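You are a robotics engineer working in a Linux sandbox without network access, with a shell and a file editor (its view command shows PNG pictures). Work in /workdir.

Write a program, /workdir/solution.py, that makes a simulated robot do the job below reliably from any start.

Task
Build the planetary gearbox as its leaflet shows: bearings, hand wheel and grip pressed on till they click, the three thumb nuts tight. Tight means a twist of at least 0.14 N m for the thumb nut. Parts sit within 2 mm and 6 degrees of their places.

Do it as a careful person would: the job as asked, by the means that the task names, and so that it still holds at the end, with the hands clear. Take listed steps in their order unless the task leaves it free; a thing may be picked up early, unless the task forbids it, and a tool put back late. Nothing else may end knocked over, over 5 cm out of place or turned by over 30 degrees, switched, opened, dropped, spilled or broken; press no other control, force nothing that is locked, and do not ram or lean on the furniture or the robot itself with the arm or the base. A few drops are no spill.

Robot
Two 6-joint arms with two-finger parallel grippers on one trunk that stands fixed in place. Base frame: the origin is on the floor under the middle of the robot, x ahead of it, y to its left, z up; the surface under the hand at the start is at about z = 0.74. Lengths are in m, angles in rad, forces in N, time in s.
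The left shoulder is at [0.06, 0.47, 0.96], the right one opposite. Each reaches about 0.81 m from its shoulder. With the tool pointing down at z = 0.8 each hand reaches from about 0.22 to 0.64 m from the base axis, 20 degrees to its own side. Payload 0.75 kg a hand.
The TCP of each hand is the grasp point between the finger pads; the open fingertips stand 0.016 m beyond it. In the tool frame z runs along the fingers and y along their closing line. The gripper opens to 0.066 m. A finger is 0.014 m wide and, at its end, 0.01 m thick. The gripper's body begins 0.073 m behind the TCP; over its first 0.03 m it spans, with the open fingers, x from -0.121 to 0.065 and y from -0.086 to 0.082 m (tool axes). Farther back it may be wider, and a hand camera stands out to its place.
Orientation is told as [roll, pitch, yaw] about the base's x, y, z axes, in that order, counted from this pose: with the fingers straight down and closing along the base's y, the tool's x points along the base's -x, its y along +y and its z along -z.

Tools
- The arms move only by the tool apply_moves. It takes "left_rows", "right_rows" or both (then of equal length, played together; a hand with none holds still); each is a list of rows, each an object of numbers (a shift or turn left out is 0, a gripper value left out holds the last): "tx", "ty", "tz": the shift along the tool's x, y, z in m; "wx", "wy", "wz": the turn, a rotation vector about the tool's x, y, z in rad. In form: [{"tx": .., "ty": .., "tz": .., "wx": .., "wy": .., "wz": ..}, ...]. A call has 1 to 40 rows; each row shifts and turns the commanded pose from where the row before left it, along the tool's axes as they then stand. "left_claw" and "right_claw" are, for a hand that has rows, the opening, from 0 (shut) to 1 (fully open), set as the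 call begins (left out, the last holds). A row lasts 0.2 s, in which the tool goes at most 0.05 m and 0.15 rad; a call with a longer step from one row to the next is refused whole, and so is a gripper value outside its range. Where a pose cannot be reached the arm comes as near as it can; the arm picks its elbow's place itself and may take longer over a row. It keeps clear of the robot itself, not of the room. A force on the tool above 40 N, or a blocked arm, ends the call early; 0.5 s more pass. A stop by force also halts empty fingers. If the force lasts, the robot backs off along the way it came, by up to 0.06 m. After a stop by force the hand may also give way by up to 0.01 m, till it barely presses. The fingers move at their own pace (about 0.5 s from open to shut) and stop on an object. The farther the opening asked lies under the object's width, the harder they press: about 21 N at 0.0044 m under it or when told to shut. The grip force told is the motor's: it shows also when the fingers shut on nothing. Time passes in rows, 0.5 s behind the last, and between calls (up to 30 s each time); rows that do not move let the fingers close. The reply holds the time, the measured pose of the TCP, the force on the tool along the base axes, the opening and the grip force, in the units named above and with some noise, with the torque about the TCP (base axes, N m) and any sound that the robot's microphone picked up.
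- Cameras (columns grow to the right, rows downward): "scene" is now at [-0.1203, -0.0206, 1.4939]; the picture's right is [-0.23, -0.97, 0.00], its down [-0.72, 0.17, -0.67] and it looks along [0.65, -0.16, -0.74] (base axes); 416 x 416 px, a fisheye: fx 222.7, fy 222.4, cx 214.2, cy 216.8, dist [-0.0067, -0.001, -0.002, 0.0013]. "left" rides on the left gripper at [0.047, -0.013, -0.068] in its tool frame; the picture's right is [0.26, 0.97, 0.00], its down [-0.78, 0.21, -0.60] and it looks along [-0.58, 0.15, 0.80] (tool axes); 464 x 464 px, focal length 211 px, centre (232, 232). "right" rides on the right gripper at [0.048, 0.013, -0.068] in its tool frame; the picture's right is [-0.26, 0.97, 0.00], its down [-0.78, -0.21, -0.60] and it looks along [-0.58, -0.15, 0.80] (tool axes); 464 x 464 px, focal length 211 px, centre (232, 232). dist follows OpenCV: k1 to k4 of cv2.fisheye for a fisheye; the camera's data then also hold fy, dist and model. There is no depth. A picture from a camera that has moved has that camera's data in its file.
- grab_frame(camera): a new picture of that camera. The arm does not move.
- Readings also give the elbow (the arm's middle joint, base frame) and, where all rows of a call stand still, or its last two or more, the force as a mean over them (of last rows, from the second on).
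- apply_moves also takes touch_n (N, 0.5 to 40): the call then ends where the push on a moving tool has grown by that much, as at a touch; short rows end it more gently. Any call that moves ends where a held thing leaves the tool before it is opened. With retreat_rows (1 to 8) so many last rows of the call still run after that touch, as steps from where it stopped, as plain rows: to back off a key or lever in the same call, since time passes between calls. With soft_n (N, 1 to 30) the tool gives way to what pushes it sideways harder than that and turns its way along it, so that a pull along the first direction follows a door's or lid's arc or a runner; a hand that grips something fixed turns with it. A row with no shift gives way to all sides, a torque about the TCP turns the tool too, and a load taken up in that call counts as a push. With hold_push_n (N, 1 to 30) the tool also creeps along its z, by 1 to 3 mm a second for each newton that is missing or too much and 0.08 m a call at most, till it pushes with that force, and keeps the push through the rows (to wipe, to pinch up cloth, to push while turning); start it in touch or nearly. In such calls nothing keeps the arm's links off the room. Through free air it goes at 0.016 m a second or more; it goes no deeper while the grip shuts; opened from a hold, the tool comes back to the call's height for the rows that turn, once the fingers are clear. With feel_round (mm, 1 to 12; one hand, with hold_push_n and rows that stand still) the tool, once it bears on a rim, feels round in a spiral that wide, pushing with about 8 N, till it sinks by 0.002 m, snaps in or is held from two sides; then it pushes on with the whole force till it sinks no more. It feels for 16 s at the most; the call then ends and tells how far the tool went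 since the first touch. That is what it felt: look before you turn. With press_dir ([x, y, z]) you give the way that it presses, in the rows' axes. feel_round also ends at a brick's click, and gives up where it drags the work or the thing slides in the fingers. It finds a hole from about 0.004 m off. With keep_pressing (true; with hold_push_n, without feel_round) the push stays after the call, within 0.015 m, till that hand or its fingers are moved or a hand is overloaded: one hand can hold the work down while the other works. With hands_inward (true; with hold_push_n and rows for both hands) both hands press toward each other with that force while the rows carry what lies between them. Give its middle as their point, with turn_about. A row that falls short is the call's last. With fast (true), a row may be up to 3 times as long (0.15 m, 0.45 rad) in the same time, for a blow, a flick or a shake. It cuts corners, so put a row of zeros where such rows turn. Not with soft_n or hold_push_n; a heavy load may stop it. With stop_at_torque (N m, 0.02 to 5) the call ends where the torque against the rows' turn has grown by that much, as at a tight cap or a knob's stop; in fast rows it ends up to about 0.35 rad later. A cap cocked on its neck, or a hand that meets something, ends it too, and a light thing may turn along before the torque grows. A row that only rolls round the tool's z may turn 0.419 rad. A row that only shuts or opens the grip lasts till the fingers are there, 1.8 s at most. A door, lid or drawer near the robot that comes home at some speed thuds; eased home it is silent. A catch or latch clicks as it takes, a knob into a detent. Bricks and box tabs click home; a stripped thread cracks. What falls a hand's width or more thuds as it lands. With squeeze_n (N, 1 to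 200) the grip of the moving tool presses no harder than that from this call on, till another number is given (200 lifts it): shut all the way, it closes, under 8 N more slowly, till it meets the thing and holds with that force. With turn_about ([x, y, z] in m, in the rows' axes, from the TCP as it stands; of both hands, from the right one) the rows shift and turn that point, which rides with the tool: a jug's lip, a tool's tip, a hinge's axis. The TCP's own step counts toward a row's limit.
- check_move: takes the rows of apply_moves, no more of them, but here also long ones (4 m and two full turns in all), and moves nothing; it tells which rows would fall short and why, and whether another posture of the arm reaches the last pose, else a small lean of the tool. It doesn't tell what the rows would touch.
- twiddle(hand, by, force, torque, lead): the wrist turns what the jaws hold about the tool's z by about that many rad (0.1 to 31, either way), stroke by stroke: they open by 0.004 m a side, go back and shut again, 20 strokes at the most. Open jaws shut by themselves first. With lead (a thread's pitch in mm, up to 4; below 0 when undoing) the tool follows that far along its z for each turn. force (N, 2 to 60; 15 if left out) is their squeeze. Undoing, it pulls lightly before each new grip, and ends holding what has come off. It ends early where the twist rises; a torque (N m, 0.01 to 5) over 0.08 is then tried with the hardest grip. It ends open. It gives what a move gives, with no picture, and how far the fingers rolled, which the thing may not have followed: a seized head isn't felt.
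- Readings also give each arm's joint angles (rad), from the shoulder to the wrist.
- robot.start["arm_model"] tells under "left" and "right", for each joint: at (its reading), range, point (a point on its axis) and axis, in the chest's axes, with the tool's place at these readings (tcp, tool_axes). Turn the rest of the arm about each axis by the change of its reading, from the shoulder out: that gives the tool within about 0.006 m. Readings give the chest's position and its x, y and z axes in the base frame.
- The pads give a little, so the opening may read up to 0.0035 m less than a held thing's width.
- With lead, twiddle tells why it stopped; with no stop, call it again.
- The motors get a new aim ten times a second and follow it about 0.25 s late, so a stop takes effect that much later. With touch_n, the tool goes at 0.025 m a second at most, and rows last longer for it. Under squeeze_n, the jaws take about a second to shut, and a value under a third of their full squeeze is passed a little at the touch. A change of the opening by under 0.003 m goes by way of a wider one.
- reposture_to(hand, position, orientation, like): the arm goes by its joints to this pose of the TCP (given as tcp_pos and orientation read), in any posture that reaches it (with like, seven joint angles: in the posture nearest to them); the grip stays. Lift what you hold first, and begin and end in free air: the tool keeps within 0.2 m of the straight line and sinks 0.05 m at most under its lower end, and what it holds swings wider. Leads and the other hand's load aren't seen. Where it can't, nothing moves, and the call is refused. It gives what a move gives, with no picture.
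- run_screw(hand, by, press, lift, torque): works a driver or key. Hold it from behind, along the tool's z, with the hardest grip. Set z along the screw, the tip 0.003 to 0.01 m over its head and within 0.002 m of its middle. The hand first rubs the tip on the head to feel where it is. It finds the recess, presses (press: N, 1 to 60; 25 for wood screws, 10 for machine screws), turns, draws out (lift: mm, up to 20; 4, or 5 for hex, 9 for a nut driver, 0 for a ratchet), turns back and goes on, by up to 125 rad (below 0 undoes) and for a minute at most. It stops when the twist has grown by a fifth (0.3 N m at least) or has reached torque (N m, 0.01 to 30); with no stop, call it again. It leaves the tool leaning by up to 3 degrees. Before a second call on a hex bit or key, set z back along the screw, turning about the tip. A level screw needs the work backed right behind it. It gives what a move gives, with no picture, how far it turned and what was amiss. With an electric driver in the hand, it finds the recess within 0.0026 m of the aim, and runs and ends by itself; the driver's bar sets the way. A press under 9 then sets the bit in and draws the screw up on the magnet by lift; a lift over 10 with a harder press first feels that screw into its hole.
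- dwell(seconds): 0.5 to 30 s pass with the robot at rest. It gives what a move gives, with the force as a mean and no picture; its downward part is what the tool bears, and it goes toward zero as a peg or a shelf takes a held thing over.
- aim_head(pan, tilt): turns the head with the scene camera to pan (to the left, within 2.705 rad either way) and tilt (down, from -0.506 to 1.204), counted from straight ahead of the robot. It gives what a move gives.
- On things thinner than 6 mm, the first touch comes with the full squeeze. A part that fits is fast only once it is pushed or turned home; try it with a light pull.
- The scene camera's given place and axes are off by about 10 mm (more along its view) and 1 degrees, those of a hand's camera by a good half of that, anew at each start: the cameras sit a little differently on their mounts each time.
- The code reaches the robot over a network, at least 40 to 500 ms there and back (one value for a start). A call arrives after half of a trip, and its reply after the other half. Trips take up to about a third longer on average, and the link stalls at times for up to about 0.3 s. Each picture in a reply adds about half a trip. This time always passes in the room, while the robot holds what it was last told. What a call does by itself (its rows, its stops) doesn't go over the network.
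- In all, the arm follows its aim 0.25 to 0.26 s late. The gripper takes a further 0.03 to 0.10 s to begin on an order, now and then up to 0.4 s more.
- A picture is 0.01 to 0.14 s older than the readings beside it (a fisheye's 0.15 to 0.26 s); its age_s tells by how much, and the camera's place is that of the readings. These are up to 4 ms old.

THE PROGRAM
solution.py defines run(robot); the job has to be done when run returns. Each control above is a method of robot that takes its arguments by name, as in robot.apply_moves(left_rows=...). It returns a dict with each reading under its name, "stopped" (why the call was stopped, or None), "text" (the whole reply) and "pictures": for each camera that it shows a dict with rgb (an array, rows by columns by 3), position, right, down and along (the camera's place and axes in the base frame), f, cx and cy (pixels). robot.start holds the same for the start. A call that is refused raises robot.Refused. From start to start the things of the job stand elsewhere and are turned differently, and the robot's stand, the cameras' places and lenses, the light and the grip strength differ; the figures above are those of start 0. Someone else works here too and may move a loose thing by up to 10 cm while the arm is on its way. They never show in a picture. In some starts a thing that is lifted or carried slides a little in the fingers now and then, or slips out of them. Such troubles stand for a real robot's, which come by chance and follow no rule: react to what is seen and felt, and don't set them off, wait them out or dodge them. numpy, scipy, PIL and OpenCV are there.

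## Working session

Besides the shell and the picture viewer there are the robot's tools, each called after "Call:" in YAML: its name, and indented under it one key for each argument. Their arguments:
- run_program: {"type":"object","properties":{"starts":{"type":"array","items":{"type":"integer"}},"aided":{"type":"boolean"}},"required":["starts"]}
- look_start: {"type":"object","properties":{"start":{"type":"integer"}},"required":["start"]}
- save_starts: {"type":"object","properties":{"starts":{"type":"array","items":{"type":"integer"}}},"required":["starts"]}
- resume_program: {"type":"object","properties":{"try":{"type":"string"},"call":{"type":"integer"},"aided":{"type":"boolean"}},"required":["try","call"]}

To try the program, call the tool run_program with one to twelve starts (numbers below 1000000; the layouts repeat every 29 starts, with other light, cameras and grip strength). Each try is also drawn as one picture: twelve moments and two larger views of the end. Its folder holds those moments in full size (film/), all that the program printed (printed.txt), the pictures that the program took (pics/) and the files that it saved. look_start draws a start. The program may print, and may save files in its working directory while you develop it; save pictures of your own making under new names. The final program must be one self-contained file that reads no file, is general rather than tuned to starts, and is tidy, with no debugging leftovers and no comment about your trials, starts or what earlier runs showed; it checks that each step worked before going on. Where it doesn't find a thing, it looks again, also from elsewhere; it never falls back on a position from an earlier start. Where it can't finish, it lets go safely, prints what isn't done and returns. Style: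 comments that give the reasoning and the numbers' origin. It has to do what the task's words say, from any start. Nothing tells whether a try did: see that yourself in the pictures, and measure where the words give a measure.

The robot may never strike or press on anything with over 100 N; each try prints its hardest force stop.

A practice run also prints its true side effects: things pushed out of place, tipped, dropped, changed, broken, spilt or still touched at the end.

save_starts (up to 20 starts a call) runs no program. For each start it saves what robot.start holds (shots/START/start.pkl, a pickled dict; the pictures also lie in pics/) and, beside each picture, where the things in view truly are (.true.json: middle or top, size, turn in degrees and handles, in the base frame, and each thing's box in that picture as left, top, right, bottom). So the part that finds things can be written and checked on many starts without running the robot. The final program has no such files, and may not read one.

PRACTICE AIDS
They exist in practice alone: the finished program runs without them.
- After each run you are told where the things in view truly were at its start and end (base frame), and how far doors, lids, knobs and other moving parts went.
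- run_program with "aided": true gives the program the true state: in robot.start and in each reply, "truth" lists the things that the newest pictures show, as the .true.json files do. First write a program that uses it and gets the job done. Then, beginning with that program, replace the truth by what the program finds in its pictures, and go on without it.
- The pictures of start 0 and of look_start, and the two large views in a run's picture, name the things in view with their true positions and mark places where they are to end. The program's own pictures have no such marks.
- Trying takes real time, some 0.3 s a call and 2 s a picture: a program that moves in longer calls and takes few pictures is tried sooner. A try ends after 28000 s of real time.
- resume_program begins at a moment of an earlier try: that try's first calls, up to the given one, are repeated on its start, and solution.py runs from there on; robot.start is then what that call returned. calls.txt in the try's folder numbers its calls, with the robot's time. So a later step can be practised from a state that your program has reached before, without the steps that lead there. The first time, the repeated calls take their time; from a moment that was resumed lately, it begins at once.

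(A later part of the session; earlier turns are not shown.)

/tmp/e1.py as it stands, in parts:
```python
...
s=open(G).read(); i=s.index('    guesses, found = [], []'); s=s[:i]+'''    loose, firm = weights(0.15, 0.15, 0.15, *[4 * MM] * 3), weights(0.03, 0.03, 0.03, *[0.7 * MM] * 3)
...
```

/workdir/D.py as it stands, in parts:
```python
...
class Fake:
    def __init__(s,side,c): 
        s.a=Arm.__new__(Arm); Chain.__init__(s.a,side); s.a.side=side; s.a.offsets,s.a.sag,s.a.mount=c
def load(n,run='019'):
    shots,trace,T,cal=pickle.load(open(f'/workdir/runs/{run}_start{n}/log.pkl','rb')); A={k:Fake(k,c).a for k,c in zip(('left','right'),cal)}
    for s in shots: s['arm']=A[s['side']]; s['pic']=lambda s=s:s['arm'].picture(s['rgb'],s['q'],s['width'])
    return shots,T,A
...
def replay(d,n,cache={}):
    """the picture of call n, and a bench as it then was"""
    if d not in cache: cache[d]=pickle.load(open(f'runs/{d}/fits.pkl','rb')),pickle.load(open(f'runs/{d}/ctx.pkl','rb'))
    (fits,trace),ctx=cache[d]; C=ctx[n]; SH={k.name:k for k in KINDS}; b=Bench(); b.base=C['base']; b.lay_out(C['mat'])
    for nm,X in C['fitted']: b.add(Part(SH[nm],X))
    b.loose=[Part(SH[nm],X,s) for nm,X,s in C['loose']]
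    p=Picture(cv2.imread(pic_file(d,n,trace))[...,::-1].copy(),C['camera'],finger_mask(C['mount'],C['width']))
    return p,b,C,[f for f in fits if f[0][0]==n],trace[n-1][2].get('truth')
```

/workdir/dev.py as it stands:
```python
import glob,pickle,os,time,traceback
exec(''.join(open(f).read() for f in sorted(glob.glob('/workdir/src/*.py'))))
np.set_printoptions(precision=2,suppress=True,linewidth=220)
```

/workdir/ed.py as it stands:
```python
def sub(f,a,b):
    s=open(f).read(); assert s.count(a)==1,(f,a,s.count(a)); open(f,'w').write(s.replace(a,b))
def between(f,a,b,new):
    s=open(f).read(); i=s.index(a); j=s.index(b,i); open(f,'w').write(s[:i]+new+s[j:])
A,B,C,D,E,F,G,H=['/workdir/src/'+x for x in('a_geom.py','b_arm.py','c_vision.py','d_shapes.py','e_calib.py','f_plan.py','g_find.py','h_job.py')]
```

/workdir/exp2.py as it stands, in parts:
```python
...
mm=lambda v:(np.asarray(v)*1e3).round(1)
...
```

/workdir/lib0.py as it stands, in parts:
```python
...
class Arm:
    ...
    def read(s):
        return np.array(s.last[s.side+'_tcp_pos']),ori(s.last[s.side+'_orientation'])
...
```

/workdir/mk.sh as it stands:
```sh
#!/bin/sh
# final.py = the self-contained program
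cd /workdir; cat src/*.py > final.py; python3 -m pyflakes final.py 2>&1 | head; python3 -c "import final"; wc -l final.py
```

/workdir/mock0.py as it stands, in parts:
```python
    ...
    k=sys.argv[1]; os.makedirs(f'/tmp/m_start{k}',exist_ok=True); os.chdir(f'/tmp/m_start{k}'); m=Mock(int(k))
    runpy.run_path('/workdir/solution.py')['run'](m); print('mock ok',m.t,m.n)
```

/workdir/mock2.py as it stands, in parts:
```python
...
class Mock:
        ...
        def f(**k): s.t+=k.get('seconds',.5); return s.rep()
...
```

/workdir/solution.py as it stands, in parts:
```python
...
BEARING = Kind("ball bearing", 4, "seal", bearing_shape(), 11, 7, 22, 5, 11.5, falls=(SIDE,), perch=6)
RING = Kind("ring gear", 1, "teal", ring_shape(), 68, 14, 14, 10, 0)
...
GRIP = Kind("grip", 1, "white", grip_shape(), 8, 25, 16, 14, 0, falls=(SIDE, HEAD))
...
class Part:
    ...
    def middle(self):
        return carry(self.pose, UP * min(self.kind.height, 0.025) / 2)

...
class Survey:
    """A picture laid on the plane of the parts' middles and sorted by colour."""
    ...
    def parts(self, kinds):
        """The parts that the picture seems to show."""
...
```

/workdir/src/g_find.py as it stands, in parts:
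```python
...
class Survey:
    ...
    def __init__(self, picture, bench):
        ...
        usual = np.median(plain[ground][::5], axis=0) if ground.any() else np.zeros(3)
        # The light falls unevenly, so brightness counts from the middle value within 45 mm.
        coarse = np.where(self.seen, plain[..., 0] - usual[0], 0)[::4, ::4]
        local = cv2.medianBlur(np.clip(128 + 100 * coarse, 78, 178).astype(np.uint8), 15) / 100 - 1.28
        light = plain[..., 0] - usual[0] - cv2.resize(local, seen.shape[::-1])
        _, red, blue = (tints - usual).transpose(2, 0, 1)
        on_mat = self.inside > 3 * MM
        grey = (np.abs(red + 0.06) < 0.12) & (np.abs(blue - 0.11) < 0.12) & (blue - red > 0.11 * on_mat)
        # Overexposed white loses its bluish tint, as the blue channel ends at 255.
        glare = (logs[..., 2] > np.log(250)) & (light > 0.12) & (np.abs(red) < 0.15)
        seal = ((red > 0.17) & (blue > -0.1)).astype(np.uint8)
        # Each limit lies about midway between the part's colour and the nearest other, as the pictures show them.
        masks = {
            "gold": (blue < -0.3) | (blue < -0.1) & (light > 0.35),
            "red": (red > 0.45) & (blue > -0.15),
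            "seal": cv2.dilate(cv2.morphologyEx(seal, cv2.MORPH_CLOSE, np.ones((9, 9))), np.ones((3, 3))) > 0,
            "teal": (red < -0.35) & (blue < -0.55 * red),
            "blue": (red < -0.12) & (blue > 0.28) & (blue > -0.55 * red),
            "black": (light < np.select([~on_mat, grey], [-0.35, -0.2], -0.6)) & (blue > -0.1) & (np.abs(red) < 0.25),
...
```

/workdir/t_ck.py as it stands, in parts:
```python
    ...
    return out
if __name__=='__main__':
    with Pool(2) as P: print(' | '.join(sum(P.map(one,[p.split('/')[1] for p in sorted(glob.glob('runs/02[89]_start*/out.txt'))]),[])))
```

```bash
cd /workdir; python3 - <<'E'
from ed import *
sub(G,'''        # Overexposed white loses its bluish tint, as the blue channel ends at 255.
        glare = (logs[..., 2] > np.log(250)) & (light > 0.12) & (np.abs(red) < 0.15)
''','''        # Overexposed white loses its bluish tint, in part or wholly, as the blue channel ends at 255.
        glare = (np.abs(red) < 0.12) & ((light > 0.25) & (blue > 0.03) | (light > 0.12) & (logs[..., 2] > np.log(250)))
''')
E
python3 t_g2.py; cat > t_ph.py <<'E'
from D import *
from multiprocessing import Pool
import types,sys
old=types.ModuleType('old'); exec(open('solution.py').read(),old.__dict__)
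old.Survey.__init__.__globals__.update(RING=RING,BEARING=BEARING)
def one(d):
    cv2.setNumThreads(1); ctx=pickle.load(open(f'runs/{d}/ctx.pkl','rb')); ns=sorted(ctx); ns=ns[:6]+ns[6::25]; out=[]; add=[]
    for n in ns:
        try: p,b,C,F,T=replay(d,n)
        except Exception as e: continue
        a,c=old.Survey(p,b),Survey(p,b); add.append(int(c.masks['white'].sum()-a.masks['white'].sum()))
        if abs(add[-1])<3: continue
        A,B=[[(mm(q.middle[:2]).round().astype(int).tolist(),round(float(q.score),2)) for q in s.parts([GRIP]) if q.score>.3] for s in (a,c)]
        if A!=B: out.append((n,A,B))
    return d,add,out
if __name__=='__main__':
    with Pool(4) as P:
        for d,add,out in P.map(one,['029_start%d'%k for k in range(212,224)]):
            print(d,add)
            for o in out: print('   ',*o)
E
nproc; time timeout 100 python3 t_ph.py
```

```text
029 mat rgb [186. 184. 170.] top [255. 255. 255.] tint diff [ 0.34 -0.    0.08] [([452.0, -425.5], 0.52), ([442.3, -400.6], 0.34)]
032 mat rgb [155. 156. 146.] top [242. 253. 255.] tint diff [ 0.49 -0.05  0.07] [([548.0, -187.0], 0.53), ([634.3, -204.9], 0.21), ([634.3, -225.4], 0.3)]
1165 mat rgb [182. 181. 167.] top [255. 255. 255.] tint diff [ 0.36 -0.    0.08] [([549.5, -190.0], 0.43), ([452.0, -80.5], 0.44), ([450.5, -28.0], 0.32), ([672.5, -247.0], 0.25)]
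1318 mat rgb [160. 159. 147.] top [249. 255. 255.] tint diff [ 0.48 -0.03  0.08] [([549.5, -187.0], 0.6), ([449.0, -125.5], 0.27), ([449.0, -188.5], 0.46)]
1324 mat rgb [171. 171. 159.] top [251. 255. 255.] tint diff [ 0.41 -0.02  0.07] [([549.5, -191.5], 0.62), ([453.5, -136.0], 0.29), ([725.8, 17.9], 0.32)]
1345 mat rgb [177. 177. 165.] top [255. 255. 255.] tint diff [ 0.38 -0.    0.07] [([552.5, -182.5], 0.47), ([446.0, -73.0], 0.39), ([447.5, -179.5], 0.54), ([447.5, -127.0], 0.46)]
1351 mat rgb [165. 165. 154.] top [251. 255. 255.] tint diff [ 0.44 -0.02  0.07] [([549.5, -188.5], 0.82)]
2
029_start212 [9, 72, 19, 21, 13, 28, 0, 1, 3, 35, 1, 0, 0, 0, 0]
    85 [([422, -115], 0.39)] [([424, -172], 0.4), ([422, -115], 0.45)]
    93 [([305, 194], 0.31)] [([303, 198], 0.31)]
029_start213 [40, 173, 7, 3, 1, 7, 11, 30, 35, 0, 0, 0, 0, 0, 0]
    92 [([299, 323], 0.46), ([331, 350], 0.51), ([297, 318], 0.48), ([310, 350], 0.48)] [([299, 323], 0.46), ([331, 350], 0.51), ([298, 300], 0.36), ([310, 350], 0.48)]
029_start214 [7, 0, 0, 0, 0, 12, 0]
    73 [([288, 426], 0.68), ([307, 383], 0.3)] [([288, 426], 0.68)]
    393 [([287, 428], 0.62)] [([286, 428], 0.64)]
029_start215 [98, 38, 22, 32, 0, 0, 0, 17, 46, 0, 0, 17, 0, 0, 17]
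    73 [([283, 187], 0.72), ([292, 299], 0.55), ([294, 301], 0.48), ([263, 200], 0.53)] [([292, 297], 0.57), ([283, 187], 0.72), ([294, 301], 0.46), ([263, 200], 0.53)]
    77 [([264, 115], 0.8), ([264, -6], 0.62), ([276, 182], 0.57), ([264, -4], 0.63)] [([264, 115], 0.8), ([264, -6], 0.62), ([295, 296], 0.4), ([276, 182], 0.56)]
    80 [([262, -5], 0.63), ([265, 116], 0.76), ([276, 182], 0.58), ([262, 71], 0.4)] [([262, -5], 0.63), ([265, 116], 0.76), ([294, 292], 0.42), ([276, 182], 0.58)]
    84 [([265, 116], 0.78), ([264, -13], 0.6), ([260, 173], 0.55), ([266, -1], 0.62)] [([265, 116], 0.78), ([264, -13], 0.6), ([260, 173], 0.55), ([296, 292], 0.48)]
    183 [([525, -18], 0.57)] [([524, -20], 0.67)]
    278 [([529, -25], 0.49), ([526, -24], 0.52)] [([530, -26], 0.49), ([527, -24], 0.55)]
    623 [([532, -26], 0.36)] [([534, -27], 0.41)]
    1042 [([529, -26], 0.64), ([526, -24], 0.68)] [([530, -26], 0.67), ([527, -24], 0.73)]
029_start216 [2, 1, 4, 8, 0, 0, 0, 5, 13, 0, 40, 0, 0, 0, 0, 3]
    1173 [([464, -85], 0.85), ([410, -72], 0.41), ([408, -28], 0.3)] [([464, -85], 0.87), ([410, -72], 0.41), ([408, -28], 0.3)]
029_start217 [3, 6, 2, 11, 0, 0, 0, 6, 152, 1, 0, 0, 0, 0, 0, 0, 0]
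    73 [([554, 242], 0.39), ([557, 260], 0.38)] [([554, 242], 0.38), ([557, 260], 0.38)]
    77 [([550, 244], 0.35), ([560, 260], 0.35), ([551, 242], 0.36)] [([550, 244], 0.34), ([560, 260], 0.34), ([551, 242], 0.36)]
    84 [([566, 233], 0.34)] [([566, 233], 0.32)]
    283 [] [([460, -25], 0.38), ([458, 36], 0.32)]
029_start218 [-57, 0, 9, -47, 9, 9, 20, 0, 44, 0, 47, 0, 0, 0, 0, 0, 0]
    73 [([282, 539], 0.7), ([304, 536], 0.62)] [([282, 538], 0.7), ([303, 536], 0.65)]
    154 [([282, 536], 0.75), ([303, 535], 0.6)] [([280, 536], 0.74), ([303, 535], 0.64)]
    158 [([282, 539], 0.7), ([303, 536], 0.61)] [([282, 539], 0.7), ([303, 536], 0.65)]
    161 [([282, 539], 0.7), ([303, 536], 0.55)] [([282, 539], 0.69), ([303, 535], 0.57)]
    164 [([282, 539], 0.68), ([303, 535], 0.48)] [([282, 539], 0.68), ([303, 535], 0.53)]
    686 [] [([412, 16], 0.45)]
029_start219 [5, -8, 0, 0, 7, 6, 5, 24, 11, 0, 0, 47, 0, 0, 0, 24, 0, 0, 0, 0, 0, 0, 0, 0, 0, 0]
029_start220 [9, 7, 4, 4, 1, 2, 0, 14, 2, 0, 0, 0, 30, 0, 0, 0]
    73 [([622, 126], 0.44), ([458, -74], 0.3)] [([622, 126], 0.44), ([458, -74], 0.31)]
    89 [([514, 372], 0.31), ([503, 388], 0.34)] [([503, 388], 0.34), ([514, 372], 0.31)]
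    93 [([502, 386], 0.33), ([503, 370], 0.34)] [([502, 386], 0.33), ([505, 370], 0.34)]
029_start221 [1, 13, 11, 10, 8, 13, 0, 0, 0, 29, 0, 0, 0, 0, 0, 0]
    84 [([457, 407], 0.36), ([456, 424], 0.35)] [([458, 406], 0.35), ([456, 424], 0.35)]
    90 [([460, 402], 0.37)] [([460, 402], 0.38)]
    401 [([530, -238], 0.41), ([462, -190], 0.31)] [([530, -236], 0.46), ([466, -188], 0.37)]
029_start222 [24, 53, 5, 56, -28, -225, 0, 0, 1, 46, 3, 0, 0, 0, 0]
    88 [([327, 273], 0.63), ([349, 273], 0.41)] [([335, 376], 0.35), ([327, 273], 0.69), ([349, 273], 0.49), ([340, 308], 0.37)]
    92 [([328, 271], 0.64), ([351, 274], 0.38), ([328, 272], 0.61)] [([335, 374], 0.32), ([328, 271], 0.64), ([351, 274], 0.39), ([328, 272], 0.61)]
    95 [([328, 275], 0.56)] [([328, 272], 0.7), ([334, 371], 0.3), ([350, 269], 0.43)]
    99 [([310, 188], 0.57), ([310, 142], 0.39), ([310, 170], 0.46), ([338, 257], 0.31)] [([354, 279], 0.61), ([310, 188], 0.57), ([310, 142], 0.39)]
    532 [([538, -286], 0.7), ([488, -314], 0.53), ([500, -370], 0.4)] [([538, -286], 0.72), ([488, -314], 0.53), ([500, -370], 0.4)]
029_start223 [3, 2, 0, 1, 4, 7, 0, 18, 46, 0, 0, 0, 0, 0, 4]
    73 [([264, -12], 0.55), ([418, 171], 0.42), ([400, 179], 0.36)] [([264, -12], 0.55), ([418, 171], 0.43), ([400, 179], 0.36)]
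    97 [([412, 184], 0.36)] [([412, 184], 0.35)]
    101 [([421, 154], 0.33)] [([421, 154], 0.34)]
    195 [([563, -326], 0.64), ([389, -390], 0.46)] [([563, -326], 0.67), ([389, -390], 0.46)]
    299 [] [([414, -174], 0.36)]
real	0m49.286s
user	1m29.336s
sys	0m4.926s
```

```bash
cd /workdir; awk 'length>120' src/*.py; sh mk.sh; ls runs/030_start226/film; python3 - <<'E'
import cv2,numpy as np
print(cv2.imread('runs/030_start226/film.png').shape)
E
for k in 224 226 227 228 229 230 231 232 233 234 235; do echo "== $k"; cat runs/030_start$k/printed.txt; tail -1 runs/030_start$k/calls.txt | cut -c1-100; done
```

```text
python3.13: No module named pyflakes
2262 final.py
00_0s.png
01_52s.png
02_121s.png
03_190s.png
04_298s.png
05_414s.png
06_628s.png
07_821s.png
08_1012s.png
09_1248s.png
10_1461s.png
11_1740s.png
(1000, 1280, 3)
== 224
the ball bearing has turned in the fingers
the ball bearing no longer shows as it was held
1464 2508.4 s apply_moves
== 226
1157 1739.5 s apply_moves
== 227
the spacer is no longer where it was
the carrier would not go on
1190 1704.8 s apply_moves
== 228
1142 1672.4 s apply_moves
== 229
the carrier is no longer where it was
1070 1904.1 s apply_moves
== 230
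1130 1905.4 s apply_moves
== 231
the planet gear does not show between the fingers
1177 1745.0 s apply_moves
== 232
the spacer is no longer where it was
1234 1918.1 s apply_moves
== 233
1028 1692.4 s apply_moves
== 234
1149 2055.3 s apply_moves
== 235
1124 1653.7 s apply_moves
```

View /workdir/runs/030_start234/film.png

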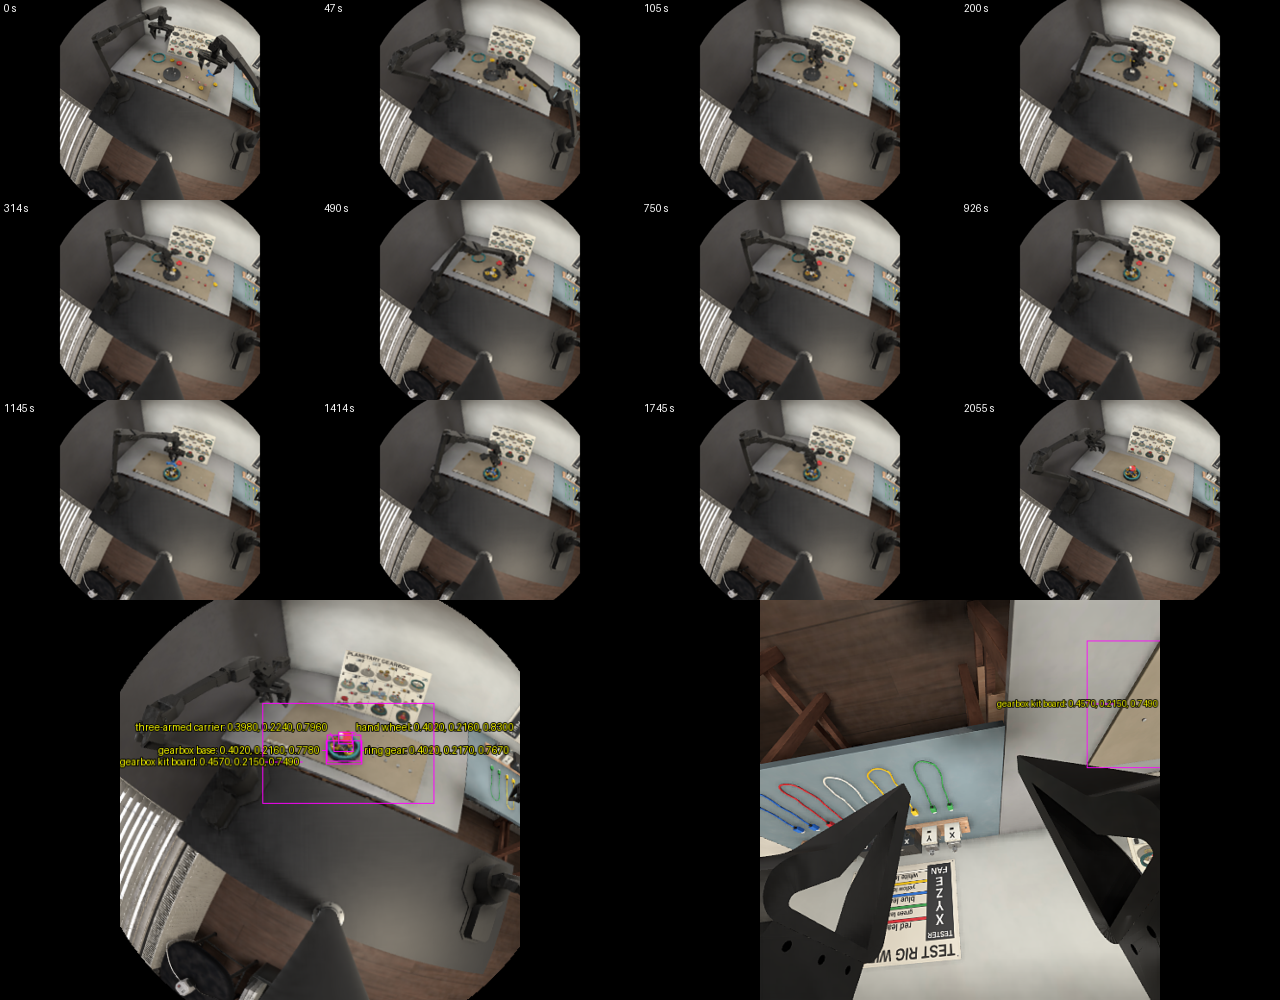

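```bash
cd /workdir; cat > endv.py <<'E'
import cv2,numpy as np,glob,sys
ims=[]
for d in sorted(glob.glob(f'runs/{sys.argv[1]}_start*')):
    fs=sorted((f for f in glob.glob(d+'/pics/*.png') if 'scene' not in f),key=lambda f:int(f.split('/')[-1].split('_')[0]))
    im=cv2.resize(cv2.imread(fs[-1])[92:372,92:372][::-1,::-1],(380,380),interpolation=cv2.INTER_CUBIC); cv2.putText(im,d[-3:],(4,18),0,.6,(0,255,255),2); ims.append(im)
while len(ims)%4: ims.append(ims[0]*0)
cv2.imwrite('v/end.png',np.vstack([np.hstack(ims[i:i+4]) for i in range(0,len(ims),4)]))
E
python3 endv.py 030; cp final.py solution.py; cp -r src /tmp/src_031; diff <(cat /tmp/src_030/*.py) solution.py; SEED=1 timeout 60 python3 mock3.py 17 2>&1 | tail -3
```

```text
1382a1383,1384
>         # Overexposed white loses its bluish tint, in part or wholly, as the blue channel ends at 255.
>         glare = (np.abs(red) < 0.12) & ((light > 0.25) & (blue > 0.03) | (light > 0.12) & (logs[..., 2] > np.log(250)))
1392c1394
<             "white": grey & ((light > 0.2) | on_mat & (light > -0.15))}
---
>             "white": glare | grey & ((light > 0.2) | on_mat & (light > -0.15))}
```

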